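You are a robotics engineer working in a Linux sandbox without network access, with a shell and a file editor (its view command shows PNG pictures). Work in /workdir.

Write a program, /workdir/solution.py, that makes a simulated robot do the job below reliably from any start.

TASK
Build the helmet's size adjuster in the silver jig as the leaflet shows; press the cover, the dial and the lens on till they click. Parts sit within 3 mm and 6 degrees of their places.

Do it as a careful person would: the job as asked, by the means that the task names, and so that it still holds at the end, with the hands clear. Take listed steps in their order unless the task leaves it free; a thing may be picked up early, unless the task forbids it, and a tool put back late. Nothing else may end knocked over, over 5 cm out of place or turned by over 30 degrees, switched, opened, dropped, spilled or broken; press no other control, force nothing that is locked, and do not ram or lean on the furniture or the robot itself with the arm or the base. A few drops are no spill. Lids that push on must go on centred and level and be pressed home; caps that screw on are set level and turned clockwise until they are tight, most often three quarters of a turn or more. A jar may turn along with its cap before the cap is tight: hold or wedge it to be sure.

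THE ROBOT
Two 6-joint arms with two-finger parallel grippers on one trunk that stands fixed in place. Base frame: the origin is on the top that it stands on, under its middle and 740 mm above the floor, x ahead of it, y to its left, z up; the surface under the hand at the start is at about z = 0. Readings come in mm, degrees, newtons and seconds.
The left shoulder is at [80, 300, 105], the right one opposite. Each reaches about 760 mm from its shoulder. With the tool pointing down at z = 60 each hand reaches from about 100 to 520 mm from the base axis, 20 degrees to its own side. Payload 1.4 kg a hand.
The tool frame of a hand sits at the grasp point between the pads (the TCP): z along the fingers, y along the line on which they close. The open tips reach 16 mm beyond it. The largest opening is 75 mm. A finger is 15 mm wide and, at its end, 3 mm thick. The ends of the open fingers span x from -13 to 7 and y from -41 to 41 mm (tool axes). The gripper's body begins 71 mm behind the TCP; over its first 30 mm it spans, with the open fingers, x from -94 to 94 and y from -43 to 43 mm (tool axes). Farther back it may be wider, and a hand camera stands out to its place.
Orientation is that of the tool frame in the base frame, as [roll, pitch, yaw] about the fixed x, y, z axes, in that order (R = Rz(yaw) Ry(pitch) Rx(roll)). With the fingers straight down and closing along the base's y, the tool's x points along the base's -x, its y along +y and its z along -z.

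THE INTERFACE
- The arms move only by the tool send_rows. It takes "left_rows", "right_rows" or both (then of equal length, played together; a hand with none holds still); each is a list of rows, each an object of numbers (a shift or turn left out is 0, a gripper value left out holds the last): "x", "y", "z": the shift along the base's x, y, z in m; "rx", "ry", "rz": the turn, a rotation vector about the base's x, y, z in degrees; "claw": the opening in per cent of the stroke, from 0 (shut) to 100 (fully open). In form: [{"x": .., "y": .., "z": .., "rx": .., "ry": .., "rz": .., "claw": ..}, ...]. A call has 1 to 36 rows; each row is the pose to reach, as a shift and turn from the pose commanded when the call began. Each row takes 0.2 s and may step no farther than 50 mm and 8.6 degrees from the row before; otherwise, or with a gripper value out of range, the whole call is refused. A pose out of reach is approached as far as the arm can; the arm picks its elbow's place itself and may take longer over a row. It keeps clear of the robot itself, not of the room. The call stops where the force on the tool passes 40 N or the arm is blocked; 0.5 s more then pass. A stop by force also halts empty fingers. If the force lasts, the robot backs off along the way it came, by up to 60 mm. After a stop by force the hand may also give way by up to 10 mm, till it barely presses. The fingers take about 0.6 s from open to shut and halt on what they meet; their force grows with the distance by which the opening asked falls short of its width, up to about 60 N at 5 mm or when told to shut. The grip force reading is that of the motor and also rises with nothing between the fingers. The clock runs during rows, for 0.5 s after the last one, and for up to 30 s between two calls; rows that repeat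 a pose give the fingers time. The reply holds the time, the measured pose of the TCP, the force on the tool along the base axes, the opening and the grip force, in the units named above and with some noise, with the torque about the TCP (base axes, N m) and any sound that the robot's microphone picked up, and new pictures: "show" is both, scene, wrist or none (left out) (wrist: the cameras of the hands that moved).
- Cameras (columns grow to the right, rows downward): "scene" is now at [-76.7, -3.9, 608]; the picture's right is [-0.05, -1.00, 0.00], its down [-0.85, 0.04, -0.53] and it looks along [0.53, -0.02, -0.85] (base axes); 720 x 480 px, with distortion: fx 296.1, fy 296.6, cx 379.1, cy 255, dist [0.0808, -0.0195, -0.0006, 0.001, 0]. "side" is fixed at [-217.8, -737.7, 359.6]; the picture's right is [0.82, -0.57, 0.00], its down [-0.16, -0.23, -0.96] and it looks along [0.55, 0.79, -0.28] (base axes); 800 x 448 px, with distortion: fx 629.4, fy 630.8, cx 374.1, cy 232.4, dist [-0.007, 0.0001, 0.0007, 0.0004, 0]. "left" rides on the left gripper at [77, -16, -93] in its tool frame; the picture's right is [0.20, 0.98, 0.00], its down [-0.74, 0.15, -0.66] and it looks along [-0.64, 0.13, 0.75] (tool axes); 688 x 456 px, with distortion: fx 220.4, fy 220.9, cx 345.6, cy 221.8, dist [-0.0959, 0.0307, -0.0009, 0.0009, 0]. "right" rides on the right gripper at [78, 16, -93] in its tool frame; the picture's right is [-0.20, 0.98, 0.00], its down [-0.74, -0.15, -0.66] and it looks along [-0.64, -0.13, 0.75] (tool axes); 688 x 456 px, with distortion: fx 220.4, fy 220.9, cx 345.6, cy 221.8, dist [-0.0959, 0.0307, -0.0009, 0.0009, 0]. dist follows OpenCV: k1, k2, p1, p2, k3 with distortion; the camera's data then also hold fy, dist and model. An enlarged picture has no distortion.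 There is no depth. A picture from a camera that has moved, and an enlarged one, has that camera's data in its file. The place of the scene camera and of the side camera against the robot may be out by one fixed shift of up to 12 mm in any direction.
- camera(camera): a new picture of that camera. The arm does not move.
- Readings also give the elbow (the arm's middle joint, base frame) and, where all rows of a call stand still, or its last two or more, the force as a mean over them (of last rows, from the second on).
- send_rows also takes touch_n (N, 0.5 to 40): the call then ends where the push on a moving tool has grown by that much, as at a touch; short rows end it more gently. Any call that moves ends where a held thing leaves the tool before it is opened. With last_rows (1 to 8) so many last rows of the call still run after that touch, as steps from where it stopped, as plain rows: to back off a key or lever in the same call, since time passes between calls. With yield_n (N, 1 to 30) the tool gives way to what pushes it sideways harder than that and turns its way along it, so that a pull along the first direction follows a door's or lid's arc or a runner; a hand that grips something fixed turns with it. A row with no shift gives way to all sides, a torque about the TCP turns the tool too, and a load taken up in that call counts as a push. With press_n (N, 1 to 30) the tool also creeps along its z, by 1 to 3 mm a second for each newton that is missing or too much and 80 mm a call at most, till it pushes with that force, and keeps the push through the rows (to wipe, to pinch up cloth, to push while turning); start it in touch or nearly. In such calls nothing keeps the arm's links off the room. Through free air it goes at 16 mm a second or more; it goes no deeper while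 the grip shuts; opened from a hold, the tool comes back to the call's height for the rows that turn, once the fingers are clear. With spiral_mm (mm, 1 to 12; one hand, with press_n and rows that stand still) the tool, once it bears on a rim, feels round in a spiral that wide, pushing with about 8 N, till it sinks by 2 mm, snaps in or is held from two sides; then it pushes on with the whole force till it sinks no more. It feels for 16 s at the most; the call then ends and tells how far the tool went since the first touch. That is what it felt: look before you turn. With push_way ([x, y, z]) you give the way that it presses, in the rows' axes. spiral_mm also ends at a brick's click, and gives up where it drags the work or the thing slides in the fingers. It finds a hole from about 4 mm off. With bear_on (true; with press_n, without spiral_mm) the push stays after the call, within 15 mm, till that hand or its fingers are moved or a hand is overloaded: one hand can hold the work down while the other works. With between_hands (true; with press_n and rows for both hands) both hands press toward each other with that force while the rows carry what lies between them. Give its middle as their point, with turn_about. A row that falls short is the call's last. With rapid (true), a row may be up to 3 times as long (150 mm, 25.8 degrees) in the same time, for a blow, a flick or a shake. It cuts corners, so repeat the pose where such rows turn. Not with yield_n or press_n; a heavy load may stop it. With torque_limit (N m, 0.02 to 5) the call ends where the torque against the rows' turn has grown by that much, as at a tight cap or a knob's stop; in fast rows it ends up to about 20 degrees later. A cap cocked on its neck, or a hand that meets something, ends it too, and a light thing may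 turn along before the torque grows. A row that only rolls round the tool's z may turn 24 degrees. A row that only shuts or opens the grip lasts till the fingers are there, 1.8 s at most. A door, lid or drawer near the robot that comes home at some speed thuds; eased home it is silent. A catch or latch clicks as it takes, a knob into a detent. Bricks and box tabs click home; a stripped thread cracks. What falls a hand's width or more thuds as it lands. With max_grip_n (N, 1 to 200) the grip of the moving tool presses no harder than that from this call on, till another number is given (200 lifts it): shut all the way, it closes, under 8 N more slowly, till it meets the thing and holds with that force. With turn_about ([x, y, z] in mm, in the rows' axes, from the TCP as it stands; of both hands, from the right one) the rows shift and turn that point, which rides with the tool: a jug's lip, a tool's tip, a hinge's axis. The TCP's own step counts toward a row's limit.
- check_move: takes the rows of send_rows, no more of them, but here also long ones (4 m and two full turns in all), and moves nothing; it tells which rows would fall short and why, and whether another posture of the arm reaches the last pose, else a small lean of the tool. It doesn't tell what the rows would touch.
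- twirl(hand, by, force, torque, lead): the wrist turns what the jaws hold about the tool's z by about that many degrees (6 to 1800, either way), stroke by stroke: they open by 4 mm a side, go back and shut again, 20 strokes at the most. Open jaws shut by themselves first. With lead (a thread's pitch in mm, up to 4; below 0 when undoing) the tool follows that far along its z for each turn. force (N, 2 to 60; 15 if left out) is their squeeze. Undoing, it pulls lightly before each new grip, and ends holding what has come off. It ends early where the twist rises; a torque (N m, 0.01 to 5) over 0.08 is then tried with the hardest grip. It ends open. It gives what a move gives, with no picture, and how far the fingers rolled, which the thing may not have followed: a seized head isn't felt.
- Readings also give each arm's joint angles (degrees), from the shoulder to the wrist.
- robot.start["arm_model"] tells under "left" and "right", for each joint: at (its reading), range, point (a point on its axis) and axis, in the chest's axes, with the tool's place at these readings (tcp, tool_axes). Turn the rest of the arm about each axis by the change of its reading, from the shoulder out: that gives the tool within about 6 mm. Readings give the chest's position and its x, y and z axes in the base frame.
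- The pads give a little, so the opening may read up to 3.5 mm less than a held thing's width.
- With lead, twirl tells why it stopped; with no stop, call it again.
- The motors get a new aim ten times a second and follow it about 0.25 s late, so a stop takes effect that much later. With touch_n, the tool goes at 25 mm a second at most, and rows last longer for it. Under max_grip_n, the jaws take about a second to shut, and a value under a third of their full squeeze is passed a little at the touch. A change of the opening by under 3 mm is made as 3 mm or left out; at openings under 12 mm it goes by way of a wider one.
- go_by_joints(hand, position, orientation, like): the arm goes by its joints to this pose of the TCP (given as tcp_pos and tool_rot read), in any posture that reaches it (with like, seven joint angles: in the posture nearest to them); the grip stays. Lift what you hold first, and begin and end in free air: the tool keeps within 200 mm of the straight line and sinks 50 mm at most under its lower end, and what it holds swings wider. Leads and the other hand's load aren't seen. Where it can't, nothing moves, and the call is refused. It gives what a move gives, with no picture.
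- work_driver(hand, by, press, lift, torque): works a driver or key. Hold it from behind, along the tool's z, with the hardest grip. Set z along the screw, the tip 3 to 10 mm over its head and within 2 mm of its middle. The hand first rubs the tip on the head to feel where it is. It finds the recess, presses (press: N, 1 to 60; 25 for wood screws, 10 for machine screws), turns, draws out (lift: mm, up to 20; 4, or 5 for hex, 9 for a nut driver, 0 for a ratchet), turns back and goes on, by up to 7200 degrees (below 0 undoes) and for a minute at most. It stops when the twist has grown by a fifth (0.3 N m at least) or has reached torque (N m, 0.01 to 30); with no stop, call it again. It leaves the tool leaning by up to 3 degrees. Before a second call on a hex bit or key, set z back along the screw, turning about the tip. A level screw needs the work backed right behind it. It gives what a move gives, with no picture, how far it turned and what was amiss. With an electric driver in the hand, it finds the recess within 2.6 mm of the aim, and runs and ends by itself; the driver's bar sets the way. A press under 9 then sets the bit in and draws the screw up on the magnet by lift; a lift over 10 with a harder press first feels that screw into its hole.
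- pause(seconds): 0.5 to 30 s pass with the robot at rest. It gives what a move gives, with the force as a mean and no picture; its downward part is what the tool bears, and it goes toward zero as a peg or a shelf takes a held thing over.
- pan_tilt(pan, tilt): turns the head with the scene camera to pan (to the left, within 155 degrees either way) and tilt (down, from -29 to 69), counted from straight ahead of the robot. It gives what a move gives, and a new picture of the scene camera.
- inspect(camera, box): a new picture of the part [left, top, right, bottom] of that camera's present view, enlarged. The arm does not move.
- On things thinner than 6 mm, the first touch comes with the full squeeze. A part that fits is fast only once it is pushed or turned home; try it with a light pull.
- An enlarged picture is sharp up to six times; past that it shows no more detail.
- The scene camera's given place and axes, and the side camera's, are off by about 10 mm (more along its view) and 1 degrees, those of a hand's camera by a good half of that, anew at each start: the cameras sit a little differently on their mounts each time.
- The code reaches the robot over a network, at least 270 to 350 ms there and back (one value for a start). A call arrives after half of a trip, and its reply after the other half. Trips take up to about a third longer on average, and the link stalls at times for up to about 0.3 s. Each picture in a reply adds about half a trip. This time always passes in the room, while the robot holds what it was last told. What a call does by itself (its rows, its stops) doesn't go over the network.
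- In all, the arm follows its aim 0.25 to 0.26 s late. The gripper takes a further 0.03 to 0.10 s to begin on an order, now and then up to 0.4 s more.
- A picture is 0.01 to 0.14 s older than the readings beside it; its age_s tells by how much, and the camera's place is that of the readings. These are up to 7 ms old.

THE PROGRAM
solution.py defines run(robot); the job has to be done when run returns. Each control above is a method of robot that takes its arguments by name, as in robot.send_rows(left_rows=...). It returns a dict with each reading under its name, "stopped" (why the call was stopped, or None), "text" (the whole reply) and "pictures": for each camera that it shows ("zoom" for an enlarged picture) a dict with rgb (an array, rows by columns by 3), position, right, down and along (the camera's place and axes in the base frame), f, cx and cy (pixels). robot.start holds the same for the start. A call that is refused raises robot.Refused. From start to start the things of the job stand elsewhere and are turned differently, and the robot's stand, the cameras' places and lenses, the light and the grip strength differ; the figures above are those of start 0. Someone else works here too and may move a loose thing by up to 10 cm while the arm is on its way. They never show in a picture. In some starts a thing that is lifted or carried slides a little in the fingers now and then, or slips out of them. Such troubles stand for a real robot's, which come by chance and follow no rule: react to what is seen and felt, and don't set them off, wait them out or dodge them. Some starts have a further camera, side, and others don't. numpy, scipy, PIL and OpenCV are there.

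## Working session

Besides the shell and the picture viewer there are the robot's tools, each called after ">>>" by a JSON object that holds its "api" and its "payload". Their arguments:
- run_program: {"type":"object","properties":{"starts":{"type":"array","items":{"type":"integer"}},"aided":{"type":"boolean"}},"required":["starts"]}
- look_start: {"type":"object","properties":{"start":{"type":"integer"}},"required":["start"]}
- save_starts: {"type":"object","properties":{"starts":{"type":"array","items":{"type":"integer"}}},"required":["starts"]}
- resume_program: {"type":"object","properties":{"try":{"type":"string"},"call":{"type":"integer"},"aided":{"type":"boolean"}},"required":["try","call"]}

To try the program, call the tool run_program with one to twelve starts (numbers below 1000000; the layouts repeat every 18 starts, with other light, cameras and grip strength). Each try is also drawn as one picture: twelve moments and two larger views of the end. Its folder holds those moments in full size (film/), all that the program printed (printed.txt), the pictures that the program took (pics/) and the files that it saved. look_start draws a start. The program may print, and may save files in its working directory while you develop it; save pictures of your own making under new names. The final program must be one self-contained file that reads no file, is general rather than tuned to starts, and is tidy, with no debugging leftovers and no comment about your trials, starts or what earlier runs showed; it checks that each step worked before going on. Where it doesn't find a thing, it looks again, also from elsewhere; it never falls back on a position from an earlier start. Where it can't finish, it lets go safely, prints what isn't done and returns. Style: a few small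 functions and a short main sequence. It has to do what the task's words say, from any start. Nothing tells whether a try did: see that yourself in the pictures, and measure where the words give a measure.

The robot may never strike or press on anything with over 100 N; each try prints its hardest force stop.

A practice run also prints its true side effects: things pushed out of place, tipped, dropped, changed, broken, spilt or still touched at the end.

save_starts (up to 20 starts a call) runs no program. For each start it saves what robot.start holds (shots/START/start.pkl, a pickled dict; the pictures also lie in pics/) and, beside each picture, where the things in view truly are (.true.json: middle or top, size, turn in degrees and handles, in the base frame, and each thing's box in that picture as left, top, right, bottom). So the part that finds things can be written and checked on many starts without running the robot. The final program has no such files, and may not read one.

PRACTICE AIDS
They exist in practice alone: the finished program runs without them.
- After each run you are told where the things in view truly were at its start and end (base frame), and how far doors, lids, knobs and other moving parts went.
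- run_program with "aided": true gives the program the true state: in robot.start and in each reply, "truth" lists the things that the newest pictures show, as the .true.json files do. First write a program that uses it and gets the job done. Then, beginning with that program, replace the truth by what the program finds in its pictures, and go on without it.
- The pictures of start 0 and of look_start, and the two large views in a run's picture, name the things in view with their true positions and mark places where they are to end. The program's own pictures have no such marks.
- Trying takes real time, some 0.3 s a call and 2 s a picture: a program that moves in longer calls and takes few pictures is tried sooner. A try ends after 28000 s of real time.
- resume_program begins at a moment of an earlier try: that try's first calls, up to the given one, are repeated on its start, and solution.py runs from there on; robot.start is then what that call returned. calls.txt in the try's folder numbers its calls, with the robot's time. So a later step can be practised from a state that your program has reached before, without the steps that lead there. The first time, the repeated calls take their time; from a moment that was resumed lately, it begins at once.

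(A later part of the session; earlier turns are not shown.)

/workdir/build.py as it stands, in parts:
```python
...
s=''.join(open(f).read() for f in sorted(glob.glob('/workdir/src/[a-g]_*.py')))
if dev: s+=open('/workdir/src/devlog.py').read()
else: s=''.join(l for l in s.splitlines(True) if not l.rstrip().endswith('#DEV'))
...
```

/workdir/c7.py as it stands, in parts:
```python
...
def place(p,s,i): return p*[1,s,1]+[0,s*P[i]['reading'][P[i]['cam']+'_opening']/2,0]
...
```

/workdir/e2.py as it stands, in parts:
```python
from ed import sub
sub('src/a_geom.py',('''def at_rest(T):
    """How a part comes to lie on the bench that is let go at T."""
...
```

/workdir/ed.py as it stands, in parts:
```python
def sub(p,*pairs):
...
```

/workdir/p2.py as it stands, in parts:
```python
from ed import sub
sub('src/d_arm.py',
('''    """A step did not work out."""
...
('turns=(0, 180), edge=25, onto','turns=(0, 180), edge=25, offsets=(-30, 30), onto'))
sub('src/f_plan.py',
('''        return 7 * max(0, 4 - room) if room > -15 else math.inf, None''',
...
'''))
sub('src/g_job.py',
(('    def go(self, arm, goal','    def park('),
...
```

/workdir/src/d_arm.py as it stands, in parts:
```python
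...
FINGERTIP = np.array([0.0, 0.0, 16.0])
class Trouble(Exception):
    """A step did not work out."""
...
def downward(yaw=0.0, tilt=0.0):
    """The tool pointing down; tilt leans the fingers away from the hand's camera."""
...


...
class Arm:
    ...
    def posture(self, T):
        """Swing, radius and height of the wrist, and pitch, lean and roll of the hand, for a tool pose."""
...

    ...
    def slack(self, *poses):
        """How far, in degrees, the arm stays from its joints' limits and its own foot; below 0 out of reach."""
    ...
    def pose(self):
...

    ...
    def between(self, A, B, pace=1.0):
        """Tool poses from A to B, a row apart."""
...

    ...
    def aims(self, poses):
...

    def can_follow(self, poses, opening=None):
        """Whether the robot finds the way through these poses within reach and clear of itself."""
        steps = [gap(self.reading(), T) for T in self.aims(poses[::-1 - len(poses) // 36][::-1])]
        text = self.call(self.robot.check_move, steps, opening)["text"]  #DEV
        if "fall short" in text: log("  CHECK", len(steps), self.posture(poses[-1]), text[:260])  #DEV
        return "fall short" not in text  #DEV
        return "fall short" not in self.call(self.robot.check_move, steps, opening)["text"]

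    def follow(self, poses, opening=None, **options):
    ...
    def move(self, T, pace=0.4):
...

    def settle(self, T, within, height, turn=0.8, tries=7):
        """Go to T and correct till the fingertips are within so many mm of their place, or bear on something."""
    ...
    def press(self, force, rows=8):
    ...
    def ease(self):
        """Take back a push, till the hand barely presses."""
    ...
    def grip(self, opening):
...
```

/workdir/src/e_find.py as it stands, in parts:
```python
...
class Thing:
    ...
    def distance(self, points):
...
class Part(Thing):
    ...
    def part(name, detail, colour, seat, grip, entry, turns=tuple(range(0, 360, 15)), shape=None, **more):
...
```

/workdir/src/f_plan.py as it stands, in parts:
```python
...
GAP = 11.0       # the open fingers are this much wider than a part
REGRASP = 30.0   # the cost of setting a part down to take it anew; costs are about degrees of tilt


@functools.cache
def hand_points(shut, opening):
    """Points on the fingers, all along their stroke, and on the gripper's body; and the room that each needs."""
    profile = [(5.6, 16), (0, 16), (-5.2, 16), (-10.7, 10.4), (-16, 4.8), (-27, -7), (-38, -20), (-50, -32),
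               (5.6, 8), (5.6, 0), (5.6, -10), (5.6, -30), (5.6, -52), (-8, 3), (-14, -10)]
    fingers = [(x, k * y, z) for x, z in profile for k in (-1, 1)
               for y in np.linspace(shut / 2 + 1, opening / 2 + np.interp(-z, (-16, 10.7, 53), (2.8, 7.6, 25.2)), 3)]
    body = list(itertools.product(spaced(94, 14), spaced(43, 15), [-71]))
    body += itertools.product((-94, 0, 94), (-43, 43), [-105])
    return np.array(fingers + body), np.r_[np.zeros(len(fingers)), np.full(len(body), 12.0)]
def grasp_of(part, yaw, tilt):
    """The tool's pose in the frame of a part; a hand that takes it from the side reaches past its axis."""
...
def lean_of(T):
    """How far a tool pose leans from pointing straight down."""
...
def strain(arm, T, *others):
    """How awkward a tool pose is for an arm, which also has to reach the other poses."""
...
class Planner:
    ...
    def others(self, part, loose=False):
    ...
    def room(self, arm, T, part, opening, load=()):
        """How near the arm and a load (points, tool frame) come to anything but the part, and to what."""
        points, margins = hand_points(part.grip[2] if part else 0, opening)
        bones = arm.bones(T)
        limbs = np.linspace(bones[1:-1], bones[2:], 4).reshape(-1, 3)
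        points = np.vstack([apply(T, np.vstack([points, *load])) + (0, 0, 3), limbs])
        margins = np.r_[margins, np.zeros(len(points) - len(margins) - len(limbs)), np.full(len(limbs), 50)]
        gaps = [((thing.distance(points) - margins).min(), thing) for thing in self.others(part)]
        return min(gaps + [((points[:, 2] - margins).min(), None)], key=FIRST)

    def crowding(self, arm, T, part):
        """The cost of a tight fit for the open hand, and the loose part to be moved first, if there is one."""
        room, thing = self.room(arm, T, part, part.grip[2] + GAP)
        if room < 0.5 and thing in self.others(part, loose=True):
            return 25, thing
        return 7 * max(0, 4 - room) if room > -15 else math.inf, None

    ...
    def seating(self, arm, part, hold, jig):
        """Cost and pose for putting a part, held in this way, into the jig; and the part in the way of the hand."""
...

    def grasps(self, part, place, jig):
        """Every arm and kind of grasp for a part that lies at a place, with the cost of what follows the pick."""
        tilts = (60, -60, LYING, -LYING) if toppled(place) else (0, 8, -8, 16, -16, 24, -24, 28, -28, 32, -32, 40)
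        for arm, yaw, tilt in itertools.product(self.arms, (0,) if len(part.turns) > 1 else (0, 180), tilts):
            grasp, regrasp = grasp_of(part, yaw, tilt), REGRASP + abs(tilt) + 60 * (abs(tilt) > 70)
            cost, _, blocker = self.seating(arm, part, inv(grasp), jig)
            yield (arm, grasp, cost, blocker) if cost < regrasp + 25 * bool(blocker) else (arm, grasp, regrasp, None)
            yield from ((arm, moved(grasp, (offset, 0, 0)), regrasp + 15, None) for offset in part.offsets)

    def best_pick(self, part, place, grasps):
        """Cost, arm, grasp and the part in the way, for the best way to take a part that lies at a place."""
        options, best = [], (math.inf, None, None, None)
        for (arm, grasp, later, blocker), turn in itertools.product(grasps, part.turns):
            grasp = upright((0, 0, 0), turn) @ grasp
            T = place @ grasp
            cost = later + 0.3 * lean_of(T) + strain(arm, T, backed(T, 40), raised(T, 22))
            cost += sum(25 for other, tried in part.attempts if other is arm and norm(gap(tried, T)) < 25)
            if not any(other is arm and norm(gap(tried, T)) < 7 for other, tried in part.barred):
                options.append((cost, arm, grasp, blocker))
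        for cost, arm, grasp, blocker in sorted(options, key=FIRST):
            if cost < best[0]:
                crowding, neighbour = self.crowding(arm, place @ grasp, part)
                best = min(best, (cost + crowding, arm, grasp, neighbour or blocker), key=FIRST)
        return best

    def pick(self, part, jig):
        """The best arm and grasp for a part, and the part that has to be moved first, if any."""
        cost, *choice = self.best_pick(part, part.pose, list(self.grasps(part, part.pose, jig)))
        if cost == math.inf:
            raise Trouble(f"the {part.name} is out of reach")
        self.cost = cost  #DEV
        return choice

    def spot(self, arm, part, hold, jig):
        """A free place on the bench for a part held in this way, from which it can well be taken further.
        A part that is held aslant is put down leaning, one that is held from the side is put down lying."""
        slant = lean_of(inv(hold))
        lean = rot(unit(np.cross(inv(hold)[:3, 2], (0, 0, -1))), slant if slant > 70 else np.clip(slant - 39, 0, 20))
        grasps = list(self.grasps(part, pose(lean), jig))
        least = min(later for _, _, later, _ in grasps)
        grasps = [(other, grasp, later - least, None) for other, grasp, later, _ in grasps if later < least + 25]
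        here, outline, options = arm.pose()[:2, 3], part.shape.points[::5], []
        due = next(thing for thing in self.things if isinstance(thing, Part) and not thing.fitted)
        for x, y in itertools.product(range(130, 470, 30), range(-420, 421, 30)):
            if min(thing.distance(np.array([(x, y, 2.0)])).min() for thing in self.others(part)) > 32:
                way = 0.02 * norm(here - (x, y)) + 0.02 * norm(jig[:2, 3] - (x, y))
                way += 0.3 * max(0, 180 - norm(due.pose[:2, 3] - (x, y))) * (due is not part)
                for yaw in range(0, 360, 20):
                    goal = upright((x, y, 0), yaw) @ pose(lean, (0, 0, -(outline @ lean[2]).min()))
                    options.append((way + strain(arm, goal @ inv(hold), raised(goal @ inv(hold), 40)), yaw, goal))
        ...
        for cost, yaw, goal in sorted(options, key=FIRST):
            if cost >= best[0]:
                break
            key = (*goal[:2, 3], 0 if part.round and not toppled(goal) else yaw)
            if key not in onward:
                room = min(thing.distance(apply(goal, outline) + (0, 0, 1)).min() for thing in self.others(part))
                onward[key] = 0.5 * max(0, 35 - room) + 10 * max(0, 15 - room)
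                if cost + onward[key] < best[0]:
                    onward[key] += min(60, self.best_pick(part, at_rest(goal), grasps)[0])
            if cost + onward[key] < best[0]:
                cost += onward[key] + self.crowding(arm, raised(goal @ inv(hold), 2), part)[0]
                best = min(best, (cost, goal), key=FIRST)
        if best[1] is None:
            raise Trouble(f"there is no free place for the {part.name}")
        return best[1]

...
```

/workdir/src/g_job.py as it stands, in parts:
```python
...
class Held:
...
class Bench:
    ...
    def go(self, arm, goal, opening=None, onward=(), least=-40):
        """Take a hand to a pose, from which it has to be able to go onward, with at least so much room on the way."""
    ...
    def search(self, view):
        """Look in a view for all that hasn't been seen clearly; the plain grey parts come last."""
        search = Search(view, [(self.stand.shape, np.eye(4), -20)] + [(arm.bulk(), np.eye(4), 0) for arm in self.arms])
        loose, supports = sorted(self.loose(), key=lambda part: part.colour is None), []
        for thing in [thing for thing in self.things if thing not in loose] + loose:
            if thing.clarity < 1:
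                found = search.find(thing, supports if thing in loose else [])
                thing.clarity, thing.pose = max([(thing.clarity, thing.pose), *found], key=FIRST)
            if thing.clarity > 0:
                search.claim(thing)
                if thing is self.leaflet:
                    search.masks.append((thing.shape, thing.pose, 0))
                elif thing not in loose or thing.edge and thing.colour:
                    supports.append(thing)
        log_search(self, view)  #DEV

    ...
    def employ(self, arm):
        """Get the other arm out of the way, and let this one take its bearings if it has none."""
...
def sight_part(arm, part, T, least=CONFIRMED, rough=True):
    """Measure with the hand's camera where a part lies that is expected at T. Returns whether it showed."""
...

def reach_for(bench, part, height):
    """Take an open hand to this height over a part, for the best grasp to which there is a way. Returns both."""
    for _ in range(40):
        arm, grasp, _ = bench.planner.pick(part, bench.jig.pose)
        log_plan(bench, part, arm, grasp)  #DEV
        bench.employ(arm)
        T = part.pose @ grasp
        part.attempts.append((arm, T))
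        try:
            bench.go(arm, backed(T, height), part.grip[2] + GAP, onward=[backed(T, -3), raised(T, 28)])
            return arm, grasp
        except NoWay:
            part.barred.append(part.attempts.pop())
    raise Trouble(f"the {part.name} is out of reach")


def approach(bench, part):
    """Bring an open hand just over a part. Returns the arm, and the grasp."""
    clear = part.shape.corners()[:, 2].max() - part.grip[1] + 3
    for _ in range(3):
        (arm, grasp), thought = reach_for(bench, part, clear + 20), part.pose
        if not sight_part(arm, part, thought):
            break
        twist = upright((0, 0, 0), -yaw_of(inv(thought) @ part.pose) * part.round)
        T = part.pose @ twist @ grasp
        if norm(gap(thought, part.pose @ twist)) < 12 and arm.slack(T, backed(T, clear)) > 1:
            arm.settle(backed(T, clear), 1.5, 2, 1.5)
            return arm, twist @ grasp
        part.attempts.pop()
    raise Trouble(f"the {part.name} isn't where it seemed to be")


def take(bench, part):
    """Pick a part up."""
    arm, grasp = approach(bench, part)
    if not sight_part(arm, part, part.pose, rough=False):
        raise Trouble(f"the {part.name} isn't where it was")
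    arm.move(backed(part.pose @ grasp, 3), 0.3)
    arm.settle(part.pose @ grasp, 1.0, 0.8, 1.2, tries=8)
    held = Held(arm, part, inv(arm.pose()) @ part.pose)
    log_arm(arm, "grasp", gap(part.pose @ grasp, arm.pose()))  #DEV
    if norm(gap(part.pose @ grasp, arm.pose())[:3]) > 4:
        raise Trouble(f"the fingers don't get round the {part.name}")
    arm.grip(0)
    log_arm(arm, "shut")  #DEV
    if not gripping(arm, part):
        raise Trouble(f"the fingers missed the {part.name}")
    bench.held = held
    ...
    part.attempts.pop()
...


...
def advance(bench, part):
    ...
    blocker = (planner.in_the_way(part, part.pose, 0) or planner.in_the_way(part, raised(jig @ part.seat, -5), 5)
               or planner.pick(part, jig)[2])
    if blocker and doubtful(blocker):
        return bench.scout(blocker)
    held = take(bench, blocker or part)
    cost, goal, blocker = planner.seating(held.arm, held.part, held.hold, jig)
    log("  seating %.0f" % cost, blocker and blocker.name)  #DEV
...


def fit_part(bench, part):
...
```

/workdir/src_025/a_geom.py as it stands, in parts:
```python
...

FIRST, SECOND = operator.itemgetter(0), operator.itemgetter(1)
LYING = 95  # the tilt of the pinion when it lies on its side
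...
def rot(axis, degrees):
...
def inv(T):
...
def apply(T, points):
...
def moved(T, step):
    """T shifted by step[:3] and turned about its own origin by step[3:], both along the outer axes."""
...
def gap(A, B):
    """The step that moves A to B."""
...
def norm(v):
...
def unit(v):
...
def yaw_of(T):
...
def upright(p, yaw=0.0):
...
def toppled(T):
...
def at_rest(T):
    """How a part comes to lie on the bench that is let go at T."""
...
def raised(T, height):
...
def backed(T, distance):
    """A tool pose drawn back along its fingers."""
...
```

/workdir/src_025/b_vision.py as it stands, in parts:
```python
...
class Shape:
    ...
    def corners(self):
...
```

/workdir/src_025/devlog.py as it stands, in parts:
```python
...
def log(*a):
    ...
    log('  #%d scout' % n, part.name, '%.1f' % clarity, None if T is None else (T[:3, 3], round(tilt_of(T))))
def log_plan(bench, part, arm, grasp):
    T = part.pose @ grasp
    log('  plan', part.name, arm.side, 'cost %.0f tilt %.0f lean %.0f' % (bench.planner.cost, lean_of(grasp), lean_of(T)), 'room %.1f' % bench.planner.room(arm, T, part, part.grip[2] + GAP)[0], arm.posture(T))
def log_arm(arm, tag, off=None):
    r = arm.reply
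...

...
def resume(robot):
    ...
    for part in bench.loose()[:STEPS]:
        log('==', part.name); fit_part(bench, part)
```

View /workdir/v/a.png

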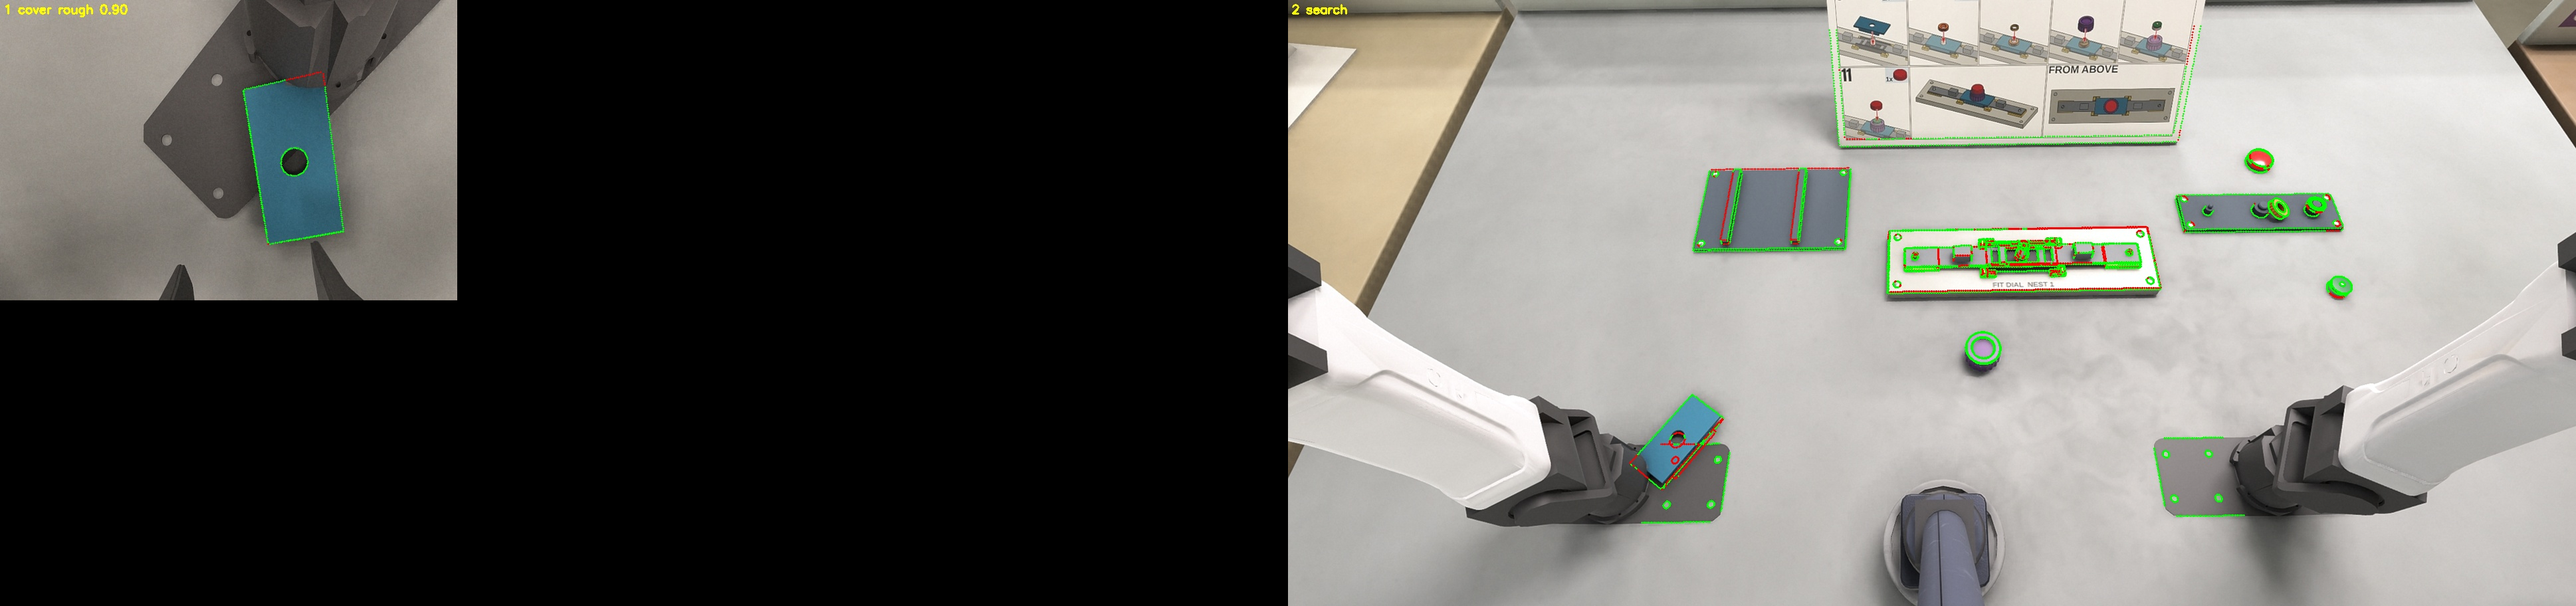

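```bash
cd /workdir && cat > p3.py <<'E'
from ed import sub
sub('src/d_arm.py',
('''self.aims(poses[::-1 - len(poses) // 36][::-1])]
''','''self.aims(poses[::-1 - len(poses) // 36][::-1])]
        for before, step in zip(steps, steps[1:]):
            step[3:] -= 360 * unit(step[3:]) * (norm(step[3:] - before[3:]) > 180)
'''))
sub('src/f_plan.py',
('''costs are about degrees of tilt
''','''costs are about degrees of tilt
DRAG = 120.0     # the cost of dragging it to where it can be taken


@dataclass
class Grasp:
    arm: Arm = None
    tool: np.ndarray = None  # the tool's pose in the part's frame
    cost: float = math.inf
    blocker: Part = None     # what has to be moved first
    drags: bool = False      # the shut fingertips only bear on the part
'''),
(('    def grasps(self','    def spot(self'),
'''    def grasps(self, part, place, jig):
        """Every kind of grasp for a part that lies at a place, with the cost of what follows the pick."""
        tilts = (60, -60, LYING, -LYING) if toppled(place) else (0, 8, -8, 16, -16, 24, -24, 28, -28, 32, -32, 40)
        for arm, yaw, tilt in itertools.product(self.arms, (0,) if len(part.turns) > 1 else (0, 180), tilts):
            tool, regrasp = grasp_of(part, yaw, tilt), REGRASP + abs(tilt) + 60 * (abs(tilt) > 70)
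            cost, _, blocker = self.seating(arm, part, inv(tool), jig)
            yield Grasp(arm, tool, cost, blocker) if cost < regrasp + 25 * bool(blocker) else Grasp(arm, tool, regrasp)
            yield from (Grasp(arm, moved(tool, (offset, 0, 0)), regrasp + 15) for offset in part.offsets)

    def touches(self, part):
        """Every way to set the fingertips on a round part's middle, or on a long one's end."""
        end = 0 if part.round else part.shape.corners()[:, 0].max() - 5
        top = max(z for z in np.arange(0, 30, 0.5) if part.shape.distance(np.array([end, 0, z])) <= 0)
        for arm, x, yaw, tilt, lean in itertools.product(self.arms, {-end, end}, range(0, 360, 30 if end else 360),
                                                         (0, 20, -20, 36, -36), (0, 30, -30)):
            R = downward(yaw, tilt) @ rot("x", lean)
            yield Grasp(arm, pose(R, (x, 0, top + 2) - R @ FINGERTIP), DRAG, drags=True)

    def best_pick(self, part, place, grasps):
        """The cheapest of these grasps, at any of its turns, for a part that lies at a place."""
        options, best = [], Grasp()
        for grasp, turn in itertools.product(grasps, part.turns):
            arm, tool = grasp.arm, upright((0, 0, 0), turn) @ grasp.tool
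            T = place @ tool
            cost = grasp.cost + 0.3 * lean_of(T) + strain(arm, T, backed(T, 40), raised(T, 22))
            cost += sum(25 for other, tried in part.attempts if other is arm and norm(gap(tried, T)) < 25)
            if not any(other is arm and norm(gap(tried, T)) < 7 for other, tried in part.barred):
                options.append(replace(grasp, tool=tool, cost=cost))
        for grasp in sorted(options, key=COST):
            if grasp.cost < best.cost:
                crowding, neighbour = self.crowding(grasp.arm, place @ grasp.tool, part, grasp.drags)
                best = min(best, replace(grasp, cost=grasp.cost + crowding, blocker=neighbour or grasp.blocker), key=COST)
        return best

    def pick(self, part, jig):
        """The best way to take a part, or else to drag it."""
        best = self.best_pick(part, part.pose, self.grasps(part, part.pose, jig))
        if best.cost > DRAG and not toppled(part.pose):
            best = min(best, self.best_pick(part, part.pose, self.touches(part)), key=COST)
        if best.cost == math.inf:
            raise Trouble(f"the {part.name} is out of reach")
        return best

    def ways_out(self, part, touch, jig):
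        """Free shifts over the bench for a part that is dragged, first those after which it can best be taken."""
        grasps, options = list(self.grasps(part, part.pose, jig)), []
        stand, *things = self.others(part)
        for angle, length in itertools.product(range(0, 360, 20), (40, 70)):
            way = rot("z", angle) @ (length, 0, 0)
            places = [moved(part.pose, way * k) for k in (0.25, 0.5, 0.75, 1)]
            points = np.vstack([apply(raised(T, 1), part.shape.points[::5]) for T in places])
            cost = max(self.crowding(touch.arm, T @ touch.tool, part, True)[0] for T in places)
            cost += strain(touch.arm, *(T @ touch.tool for T in places))
            cost += 5 * max(0, 10 - min(thing.distance(points).min() for thing in things))
            cost += min(200, self.best_pick(part, places[-1], grasps).cost) - 0.3 * stand.distance(places[-1][:3, 3])
            options.append((cost, way))
        return [way for cost, way in sorted(options, key=FIRST) if cost < math.inf]

'''),
('''    def crowding(self, arm, T, part):
        """The cost of a tight fit for the open hand, and the loose part to be moved first, if there is one."""
        room, thing = self.room(arm, T, part, part.grip[2] + GAP)
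''','''    def crowding(self, arm, T, part, shut=False):
        """The cost of a tight fit for the hand, and the loose part to be moved first, if there is one."""
        room, thing = self.room(arm, T, part, 0 if shut else part.grip[2] + GAP)
'''),
('hand_points(part.grip[2] if part else 0, opening)','hand_points(min(opening, part.grip[2]) if part else 0, opening)'),
('''        least = min(later for _, _, later, _ in grasps)
        grasps = [(other, grasp, later - least, None) for other, grasp, later, _ in grasps if later < least + 25]
''','''        least = min(map(COST, grasps))
        grasps = [replace(grasp, cost=grasp.cost - least) for grasp in grasps if grasp.cost < least + 25]
'''),
('self.best_pick(part, at_rest(goal), grasps)[0])','self.best_pick(part, at_rest(goal), grasps).cost)'))
sub('src/a_geom.py',('FIRST, SECOND = operator.itemgetter(0), operator.itemgetter(1)','FIRST, SECOND, COST = operator.itemgetter(0), operator.itemgetter(1), operator.attrgetter("cost")'))
sub('src/g_job.py',
('''                elif thing not in loose or thing.edge and thing.colour:''','''                elif thing is not self.stand and (thing not in loose or thing.edge and thing.colour):'''),
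(('def reach_for(bench','    if not sight_part(arm, part, part.pose, rough=False)'),
'''def reach_for(bench, part, height):
    """Take an open hand to this height over a part, for the best grasp to which there is a way. Returns the grasp."""
    for _ in range(40):
        grasp = bench.planner.pick(part, bench.jig.pose)
        log_plan(bench, part, grasp)  #DEV
        arm, T = grasp.arm, part.pose @ grasp.tool
        bench.employ(arm)
        part.attempts.append((arm, T))
        try:
            opening = 0 if grasp.drags else part.grip[2] + GAP
            bench.go(arm, backed(T, height), opening, onward=[backed(T, -3), raised(T, 28)])
            return grasp
        except NoWay:
            part.barred.append(part.attempts.pop())
    raise Trouble(f"the {part.name} is out of reach")


def approach(bench, part):
    """Bring a hand just over a part, and measure the part from there. Returns the grasp."""
    clear = part.shape.corners()[:, 2].max() - part.grip[1] + 3
    for _ in range(4):
        grasp, thought = reach_for(bench, part, clear + 20), part.pose
        if not sight_part(grasp.arm, part, thought):
            break
        twist = upright((0, 0, 0), -yaw_of(inv(thought) @ part.pose) * part.round)
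        T = part.pose @ twist @ grasp.tool
        if norm(gap(thought, part.pose @ twist)) < 12 and grasp.arm.slack(T, backed(T, clear)) > 1:
            if grasp.arm.can_follow([backed(T, clear), backed(T, -2)]):
                grasp.arm.settle(backed(T, clear), 1.5, 2, 1.5)
                if not sight_part(grasp.arm, part, part.pose, rough=False):
                    break
                return replace(grasp, tool=twist @ grasp.tool)
        part.attempts.pop()
    raise Trouble(f"the {part.name} isn't where it seemed to be")


def drag(bench, part, touch):
    """Pull a part over the bench with the fingertips on its top."""
    arm, T = touch.arm, part.pose @ touch.tool
    ways = bench.planner.ways_out(part, touch, bench.jig.pose)
    way = next((way for way in ways if arm.can_follow([T, moved(T, way / 2), moved(T, way)])), None)
    log("  drag", way)  #DEV
    if way is None:
        raise Trouble(f"there is no room to move the {part.name}")
    arm.settle(raised(T, 4), 1.5, 2, 3)
    arm.press(4)
    log_arm(arm, "touch", gap(T, arm.pose()))  #DEV
    arm.follow(arm.between(arm.pose(), moved(arm.pose(), way), 0.1), press_n=4, push_way=[0, 0, -1])
    log_arm(arm, "dragged", gap(T, arm.pose()))  #DEV
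    arm.ease()
    arm.move(raised(arm.pose(), 30))
    if not sight_part(arm, part, moved(part.pose, way)):
        raise Trouble(f"the {part.name} didn't follow the fingers")


def take(bench, part, grasp):
    """Pick a part up."""
    arm, T = grasp.arm, part.pose @ grasp.tool
'''),
(('    if not sight_part(arm, part, part.pose, rough=False)','        raise Trouble(f"the fingers don\'t get round'),
'''    arm.move(backed(T, 3), 0.3)
    arm.settle(T, 1.0, 0.8, 1.2, tries=8)
    held = Held(arm, part, inv(arm.pose()) @ part.pose)
    log_arm(arm, "grasp", gap(T, arm.pose()))  #DEV
    if norm(gap(T, arm.pose())[:3]) > 4:
'''),
('or planner.pick(part, jig)[2])','or planner.pick(part, jig).blocker)'),
('''    held = take(bench, blocker or part)
''','''    grasp = approach(bench, blocker or part)
    if grasp.drags:
        return drag(bench, blocker or part, grasp)
    held = take(bench, blocker or part, grasp)
'''))
sub('src/devlog.py',
(('def log_plan','def log_arm'),'''def log_plan(bench, part, grasp):
    T = part.pose @ grasp.tool; arm = grasp.arm
    log('  plan', part.name, arm.side, 'DRAG' * grasp.drags, 'cost %.0f tilt %.0f lean %.0f x %.0f' % (grasp.cost, lean_of(grasp.tool), lean_of(T), apply(grasp.tool, FINGERTIP)[0]), 'room %.1f' % bench.planner.room(arm, T, part, 0 if grasp.drags else part.grip[2] + GAP)[0], arm.posture(T))
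'''),
("""        log('==', part.name); fit_part(bench, part)""","""        log('==', part.name)
        try: fit_part(bench, part)
        except Trouble as t: return print('Stopped', t)"""))
E
python p3.py && python build.py resume 025_start209 209 1 && grep -h "plan " runs/02[245]*/log.txt | awk '{n=$2; if ($2=="left"||$2=="right"||$2=="ratchet"||$2=="lamp") n=$3; for(i=1;i<=NF;i++) if($i=="cost") c=$(i+1); if (c>70) print n, c}' | sort | uniq -c | awk '{printf "%s:%s(x%s) ", $2,$3,$1}'
```

```text
1829 lines dev
band:132(x1) band:72(x1) band:73(x1) cover:170(x1) cover:171(x2) cover:172(x1) cover:173(x5) cover:174(x3) cover:178(x1) cover:220(x1) cover:225(x1) cover:267(x1) cover:279(x1) cover:316(x1) cover:342(x1) cover:365(x1) cover:391(x1) cover:417(x1) cover:444(x1) cover:467(x1) cover:489(x1) cover:515(x1) cover:74(x3) dial:75(x1) housing:110(x2) housing:111(x1) housing:113(x1) housing:114(x2) housing:82(x1) housing:86(x1) housing:87(x1) housing:92(x2) pinion:108(x2) pinion:109(x1) pinion:112(x1) pinion:113(x1) pinion:122(x2) pinion:127(x1) pinion:130(x1) pinion:133(x1) pinion:134(x1) pinion:147(x2) pinion:148(x1) pinion:152(x1) pinion:157(x1) pinion:158(x1) pinion:169(x1) pinion:177(x1) pinion:187(x1) pinion:190(x2) pinion:194(x1) pinion:195(x1) pinion:196(x1) pinion:219(x2) pinion:225(x1) pinion:96(x1) pinion:98(x1) pinion:99(x1) 
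```

>>> {"api": "resume_program", "payload": {"try": "025_start209", "call": 209}}

```text
start 209: the program ran to its end; ended at 1225 s after 594 calls; force stops 0; side effects: none; picture: runs/028_start209/film.png
truly, at the start (base frame, mm): adjuster housing middle [519.0, 191.0, 13.0], turned -102.0 degrees; toothed band middle [181.0, -150.0, 14.0], turned 19.0 degrees; toothed band middle [189.0, 159.0, 7.0], turned 101.0 degrees; pinion middle [313.0, -322.0, 7.0], turned -85.0 degrees; ratchet ring middle [352.0, -388.0, 14.0], turned -86.0 degrees; brass spacer middle [355.0, -430.0, 17.0], turned -90.0 degrees; lamp board middle [255.0, -429.0, 5.0], turned 113.0 degrees; adjuster cover middle [195.0, 256.0, 5.0], turned 160.0 degrees; ribbed dial middle [183.0, -43.0, 10.0], turned -114.0 degrees; lamp lens middle [431.0, -391.0, 6.0], turned 166.0 degrees; leaflet middle [559.0, -90.0, 133.0], turned -90.0 degrees
truly, at the end (base frame, mm): adjuster housing middle [290.0, -90.0, 25.0], turned -90.0 degrees; toothed band middle [290.0, -39.0, 22.0], turned -90.0 degrees; toothed band middle [290.0, -141.0, 25.0], turned 91.0 degrees; pinion middle [291.0, -90.0, 27.0], turned -150.0 degrees; ratchet ring middle [352.0, -388.0, 14.0], turned -86.0 degrees; brass spacer middle [355.0, -430.0, 17.0], turned -90.0 degrees; lamp board middle [255.0, -429.0, 5.0], turned 113.0 degrees; adjuster cover middle [104.0, 248.0, 5.0], turned 145.0 degrees; ribbed dial middle [183.0, -43.0, 10.0], turned -114.0 degrees; lamp lens middle [431.0, -391.0, 6.0], turned 166.0 degrees
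Trying again, as the cover isn't where it seemed to be.
Trying again, as the cover didn't follow the fingers.
Trying again, as the cover didn't follow the fingers.
Trying again, as the cover didn't follow the fingers.
Trying again, as the cover didn't follow the fingers.
Trying again, as the cover didn't follow the fingers.
Trying again, as the cover didn't follow the fingers.
Trying again, as the cover didn't follow the fingers.
Trying again, as the cover didn't follow the fingers.
Trying again, as the cover didn't follow the fingers.
Trying again, as the cover didn't follow the fingers.
Trying again, as the cover didn't follow the fingers.
Trying again, as the cover didn't follow the fingers.
Trying again, as the cover didn't follow the fingers.
Stopped the cover could not be fitted
```

```bash
cd /workdir && ls && ls runs | tail -20 && cat runs/028_start209/log.txt | tail -80
```

```text
an1.py
avg.py
build.py
c1.py
c2.py
c3.py
c4.py
c5.py
c6.py
c7.py
c8.py
crop.py
devv.py
e1.py
e2.py
ed.py
exp1.py
exp2.py
exp3.py
exp4.py
exp5.py
exp6.py
expcover.txt
gb.py
jig2.pkl
jig3.pkl
jigposes.pkl
lg.sh
mkpano.py
mont.py
ov.py
p1.py
p2.py
p3.py
panos
par.sh
pics
q.py
rect.py
reg0.py
runs
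shots
show.py
shp0.py
solution.py
src
src_014
src_017
src_022
src_024
src_025
start0
stats.py
t1.py
t2.py
t20.py
t21.py
t22.py
t23.py
t24.py
t25.py
t26.py
t27.py
t28.py
t29.py
t3.py
t30.py
t31.py
t32.py
t33.py
t34.py
t35.py
t36.py
t37.py
t38.py
t39.py
t4.py
t40.py
t41.py
t42.py
t43.py
t44.py
t45.py
t5.py
t6.py
t7.py
v
worlds
024_start79
024_start81
024_start82
024_start84
024_start85
025_start108
025_start110
025_start209
025_start227
025_start86
025_start87
025_start88
025_start89
025_start90
025_start92
025_start95
025_start96
026_start12
027_start209
028_start209
  #47 cover fine 0.74 [ 0.1 -0.4  0.5 -0.8 -0.1  0.2] at [ 98.4 249.4  -0.7] tilt 0
  drag [ 53.6 -45.0   0.0]
     touch [ 0.4 -1.6 -5.2 -0.0  0.1 -0.1] F [0.6, -0.4, 5.2] open 0.0
     dragged [ 36.0 -30.7  -9.3   4.9   5.0   0.6] F [-3.4, 2.0, 4.1] open 0.0
  #48 cover rough 0.29 [-22.5  20.2  -7.6  -9.8  11.5  -0.6] at [129.5 224.6  -8.3] tilt 15
TROUBLE the cover didn't follow the fingers
     go room 32 [ 0.9  0.6  1.6 -0.3 -0.2 -0.1] F [0.5, 0.3, 0.7] open 8.0
  stand 0.83 [ -7.5 -10.1   6.7  -0.4  -0.3   0.5]
  #49 search leaflet 5.4 (464,-90,-0 t1); jig 5.6 (291,-90,0 t0); rail tray 6.1 (371,189,-2 t1); peg tray 5.5 (354,-369,0 t0); cover 3.8 (104,249,-1 t0); ratchet ring 5.3 (353,-386,10 t24); spacer 2.4 (356,-431,11 t3); dial 5.5 (183,-43,0 t0); lamp board 6.7 (255,-429,-0 t0); lens 5.9 (431,-391,-1 t0)
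  snapshot call 702
  plan cover left DRAG cost 151 tilt 36 lean 36 x -33 room 10.6 [-12.3 205.9  38.2  35.5  -4.7  59.9]
     go room 27 [ 0.7 -0.7  1.1  0.1 -0.3  0.2] F [-2.8, -0.5, -0.3] open 0.0
  #50 cover rough 0.79 [-7.7  5.6 -2.3  2.7 -0.1 -0.1] at [ 96.4 254.9  -3.1] tilt 2
  plan cover left DRAG cost 194 tilt 36 lean 37 x -33 room 3.2 [-50.0 226.4  31.2  36.5  -6.9 -41.6]
     go room 28 [ 0.8  0.5  0.1 -0.3 -0.4 -0.2] F [0.2, 0.3, 0.7] open 0.0
  #51 cover rough 0.76 [ 2.2 -4.7  2.0 -1.1 -0.1 -0.2] at [ 98.6 250.2  -1.1] tilt 1
  #52 cover fine 0.74 [-0.0 -0.6  0.1 -0.7 -0.2  0.0] at [ 98.6 249.6  -1.0] tilt 1
  drag [ 53.6 -45.0   0.0]
     touch [ 0.8 -1.5 -5.6 -0.3 -0.2  0.1] F [1.1, -0.9, 5.3] open 0.0
     dragged [ 35.4 -29.3  -9.1   4.6   4.8   0.9] F [-4.9, 2.3, 2.7] open 0.0
  #53 cover rough 0.32 [-22.6  19.9  -4.8  -8.7   6.0  -0.8] at [129.7 224.5  -5.8] tilt 10
TROUBLE the cover didn't follow the fingers
     go room 32 [-0.4  1.9 -0.1 -0.5 -0.8 -0.1] F [-1.4, 3.5, 1.9] open 8.0
  stand 0.82 [ -7.5 -10.2   6.7  -0.4  -0.3   0.5]
  #54 search leaflet 5.4 (464,-90,-0 t1); jig 5.6 (291,-90,0 t0); rail tray 6.1 (371,189,-2 t1); peg tray 5.5 (354,-369,0 t0); cover 3.7 (104,249,-1 t0); ratchet ring 5.3 (353,-386,10 t24); spacer 2.3 (356,-431,12 t3); dial 5.5 (183,-43,0 t0); lamp board 6.7 (255,-429,-0 t0); lens 5.9 (431,-391,-1 t0)
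  snapshot call 731
  plan cover left DRAG cost 150 tilt 36 lean 36 x -33 room 10.5 [-12.5 206.1  38.1  35.5  -4.6  59.8]
     go room 27 [ 0.5  1.6 -0.1  0.6 -0.4  0.0] F [-0.2, -0.4, 0.4] open 0.0
  #55 cover rough 0.84 [-8.4  5.2 -2.0  2.3  0.3 -0.3] at [ 95.7 254.7  -2.9] tilt 2
  plan cover right DRAG cost 209 tilt 36 lean 37 x -33 room -6.4 [ 95.2 451.8  34.2 -29.9 -22.5  89.7]
     go room 29 [-0.4 -4.5 -2.7 -0.5 -0.1 -0.1] F [-0.4, 1.0, 0.0] open 0.0
  CHECK 28 [ 95.2 451.8  62.2 -29.9 -22.5  89.7] right hand would fall short: row 26, 27, 28 (row 26: the arm would meet the robot's body; short by 6.0 mm and 0.0 degrees; no clear posture reaches the last pose from here)
  CHECK 26 [ 95.2 451.8  62.2 -29.9 -22.5  89.7] right hand would fall short: row 24, 25, 26 (row 24: the arm would meet the robot's body; short by 20.0 mm and 3.0 degrees; no clear posture reaches the last pose from here)
  CHECK 27 [ 95.2 451.8  62.2 -29.9 -22.5  89.7] right hand would fall short: row 25, 26, 27 (row 25: the arm would meet the robot's body; short by 8.0 mm and 0.0 degrees; no clear posture reaches the last pose from here)
  CHECK 26 [ 95.2 451.8  62.2 -29.9 -22.5  89.7] right hand would fall short: row 24, 25, 26 (row 24: the arm would meet the robot's body; short by 42.0 mm and 10.0 degrees; no clear posture reaches the last pose from here)
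  CHECK 29 [ 95.2 451.8  62.2 -29.9 -22.5  89.7] right hand would fall short: row 27, 28, 29 (row 27: the arm would meet the robot's body; short by 6.0 mm and 0.0 degrees; no clear posture reaches the last pose from here)
  CHECK 27 [ 95.2 451.8  62.2 -29.9 -22.5  89.7] right hand would fall short: row 25, 26, 27 (row 25: the arm would meet the robot's body; short by 7.0 mm and 0.0 degrees; no clear posture reaches the last pose from here)
  CHECK 28 [ 95.2 451.8  62.2 -29.9 -22.5  89.7] right hand would fall short: row 23, 24, 25, 26, 27, 28 (row 23: the arm would meet the robot's body; short by 56.0 mm and 0.0 degrees; no clear posture reaches the last pose from here)
  CHECK 26 [ 95.2 451.8  62.2 -29.9 -22.5  89.7] right hand would fall short: row 24, 25, 26 (row 24: the arm would meet the robot's body; short by 7.0 mm and 0.0 degrees; no clear posture reaches the last pose from here)
  CHECK 25 [ 95.2 451.8  62.2 -29.9 -22.5  89.7] right hand would fall short: row 21, 22, 23, 24, 25 (row 21: the arm would meet the robot's body; short by 34.0 mm and 12.0 degrees; no clear posture reaches the last pose from here)
  CHECK 26 [ 95.2 451.8  62.2 -29.9 -22.5  89.7] right hand would fall short: row 23, 24, 25, 26 (row 23: the arm would meet the robot's body; short by 65.0 mm and 0.0 degrees; no clear posture reaches the last pose from here)
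  CHECK 27 [ 95.2 451.8  62.2 -29.9 -22.5  89.7] right hand would fall short: row 22, 23, 24, 25, 26, 27 (row 22: the arm would meet the robot's body; short by 40.0 mm and 12.0 degrees; no clear posture reaches the last pose from here)
  plan cover right DRAG cost 209 tilt 36 lean 38 x -33 room -6.1 [  68.2  481.4   20.3  -11.9   35.9 -107.7]
  CHECK 22 [  68.2  481.4   48.3  -11.9   35.9 -107.7] right hand would fall short: row 22 (row 22: the arm would meet the robot's body; short by 14.0 mm and 0.0 degrees; no clear posture reaches the last pose from here)
  CHECK 21 [  68.2  481.4   48.3  -11.9   35.9 -107.7] right hand would fall short: row 21 (row 21: the arm would meet the robot's body; short by 15.0 mm and 0.0 degrees; no clear posture reaches the last pose from here)
  CHECK 20 [  68.2  481.4   48.3  -11.9   35.9 -107.7] right hand would fall short: row 20 (row 20: the arm would meet the robot's body; short by 16.0 mm and 0.0 degrees; no clear posture reaches the last pose from here)
  CHECK 25 [  68.2  481.4   48.3  -11.9   35.9 -107.7] right hand would fall short: row 25 (row 25: the arm would meet the robot's body; short by 15.0 mm and 0.0 degrees; no clear posture reaches the last pose from here)
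  CHECK 20 [  68.2  481.4   48.3  -11.9   35.9 -107.7] right hand would fall short: row 20 (row 20: the arm would meet the robot's body; short by 16.0 mm and 0.0 degrees; no clear posture reaches the last pose from here)
  CHECK 21 [  68.2  481.4   48.3  -11.9   35.9 -107.7] right hand would fall short: row 21 (row 21: the arm would meet the robot's body; short by 16.0 mm and 0.0 degrees; no clear posture reaches the last pose from here)
  CHECK 24 [  68.2  481.4   48.3  -11.9   35.9 -107.7] right hand would fall short: row 24 (row 24: the arm would meet the robot's body; short by 14.0 mm and 0.0 degrees; no clear posture reaches the last pose from here)
  CHECK 24 [  68.2  481.4   48.3  -11.9   35.9 -107.7] right hand would fall short: row 24 (row 24: the arm would meet the robot's body; short by 14.0 mm and 0.0 degrees; no clear posture reaches the last pose from here)
  CHECK 19 [  68.2  481.4   48.3  -11.9   35.9 -107.7] right hand would fall short: row 14, 19 (row 14: the arm would meet the robot's body; short by 21.0 mm and 3.0 degrees; no clear posture reaches the last pose from here)
  CHECK 20 [  68.2  481.4   48.3  -11.9   35.9 -107.7] right hand would fall short: row 20 (row 20: the arm would meet the robot's body; short by 14.0 mm and 0.0 degrees; no clear posture reaches the last pose from here)
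  CHECK 19 [  68.2  481.4   48.3  -11.9   35.9 -107.7] right hand would fall short: row 13, 14, 19 (row 13: the arm would meet the robot's body; short by 17.0 mm and 2.0 degrees; no clear posture reaches the last pose from here)
  CHECK 23 [  68.2  481.4   48.3  -11.9   35.9 -107.7] right hand would fall short: row 23 (row 23: the arm would meet the robot's body; short by 14.0 mm and 0.0 degrees; no clear posture reaches the last pose from here)
  plan cover left DRAG cost 209 tilt 36 lean 38 x -33 room -6.1 [-40.5 235.5  20.3  37.6  -1.8   4.3]
     go room 33 [-0.2  0.8  3.7 -0.4 -0.5 -0.1] F [0.2, 0.4, 0.5] open 0.0
  #56 cover rough 0.93 [ 2.8 -3.3  1.4 -1.4  0.0 -0.0] at [ 98.5 251.4  -1.5] tilt 1
  #57 cover fine 0.91 [-0.3 -0.2  0.3 -0.6 -0.2  0.0] at [ 98.2 251.2  -1.2] tilt 0
  drag [ 53.6 -45.0   0.0]
     touch [-0.1 -1.2 -4.2 -0.3 -0.4  0.0] F [0.8, -1.6, 5.2] open 0.0
     dragged [ 44.3 -37.8  -6.2   1.9   2.3   0.1] F [-2.8, 1.1, 3.3] open 0.0
  #58 cover rough 0.35 [-18.2  20.5  -1.1   1.2   3.9   0.7] at [133.7 226.7  -2.3] tilt 4
TROUBLE the cover didn't follow the fingers
     go room 47 [ 1.5 -1.1 -0.2 -0.6 -0.3 -0.0] F [0.8, 0.7, -0.9] open 8.0
  stand 0.83 [ -7.5 -10.1   6.7  -0.4  -0.3   0.5]
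  #59 search leaflet 5.4 (464,-90,-0 t1); jig 5.6 (291,-90,0 t0); rail tray 6.1 (371,189,-2 t1); peg tray 5.5 (354,-369,0 t0); cover 3.6 (104,249,-1 t0); ratchet ring 5.3 (353,-386,10 t24); spacer 2.1 (356,-431,12 t0); dial 5.5 (183,-43,0 t0); lamp board 6.7 (255,-429,-0 t0); lens 5.9 (431,-391,-1 t0)
  snapshot call 786
  plan cover left DRAG cost 150 tilt 36 lean 36 x -33 room 10.7 [-12.6 206.2  38.4  35.5  -4.6  59.8]
     go room 27 [ 0.6 -0.8  0.7  0.0 -0.3 -0.2] F [0.9, 0.2, -0.2] open 0.0
  #60 cover rough 0.80 [-8.3  5.5 -2.7  2.7  0.1 -0.2] at [ 95.8 254.9  -3.4] tilt 2
  plan cover left DRAG cost 208 tilt 36 lean 38 x -33 room -2.2 [-49.0 226.7  30.5  36.6  10.5  41.3]
     go room 23 [-1.1 -1.9  3.2 -0.1  0.1  0.5] F [0.8, 0.6, -0.6] open 0.0
  #61 cover rough 0.81 [ 3.9 -3.4  2.1 -1.8  0.2  0.0] at [ 99.7 251.4  -1.2] tilt 1
  #62 cover fine 0.88 [-0.1 -0.1  0.5 -0.2 -0.3 -0.0] at [ 99.6 251.4  -0.7] tilt 0
  drag [ 53.6 -45.0   0.0]
     touch [ 0.8  0.0 -5.1  0.5  0.3 -0.5] F [0.9, -2.0, 5.5] open 0.0
     dragged [ 37.1 -28.7  -8.9   5.1   5.6  -0.6] F [-3.3, 2.3, 3.4] open 0.0
  #63 cover rough 0.19 [-29.7  18.4   1.8 -12.3   7.7   4.3] at [123.5 224.7   1.1] tilt 14
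TROUBLE the cover didn't follow the fingers
```

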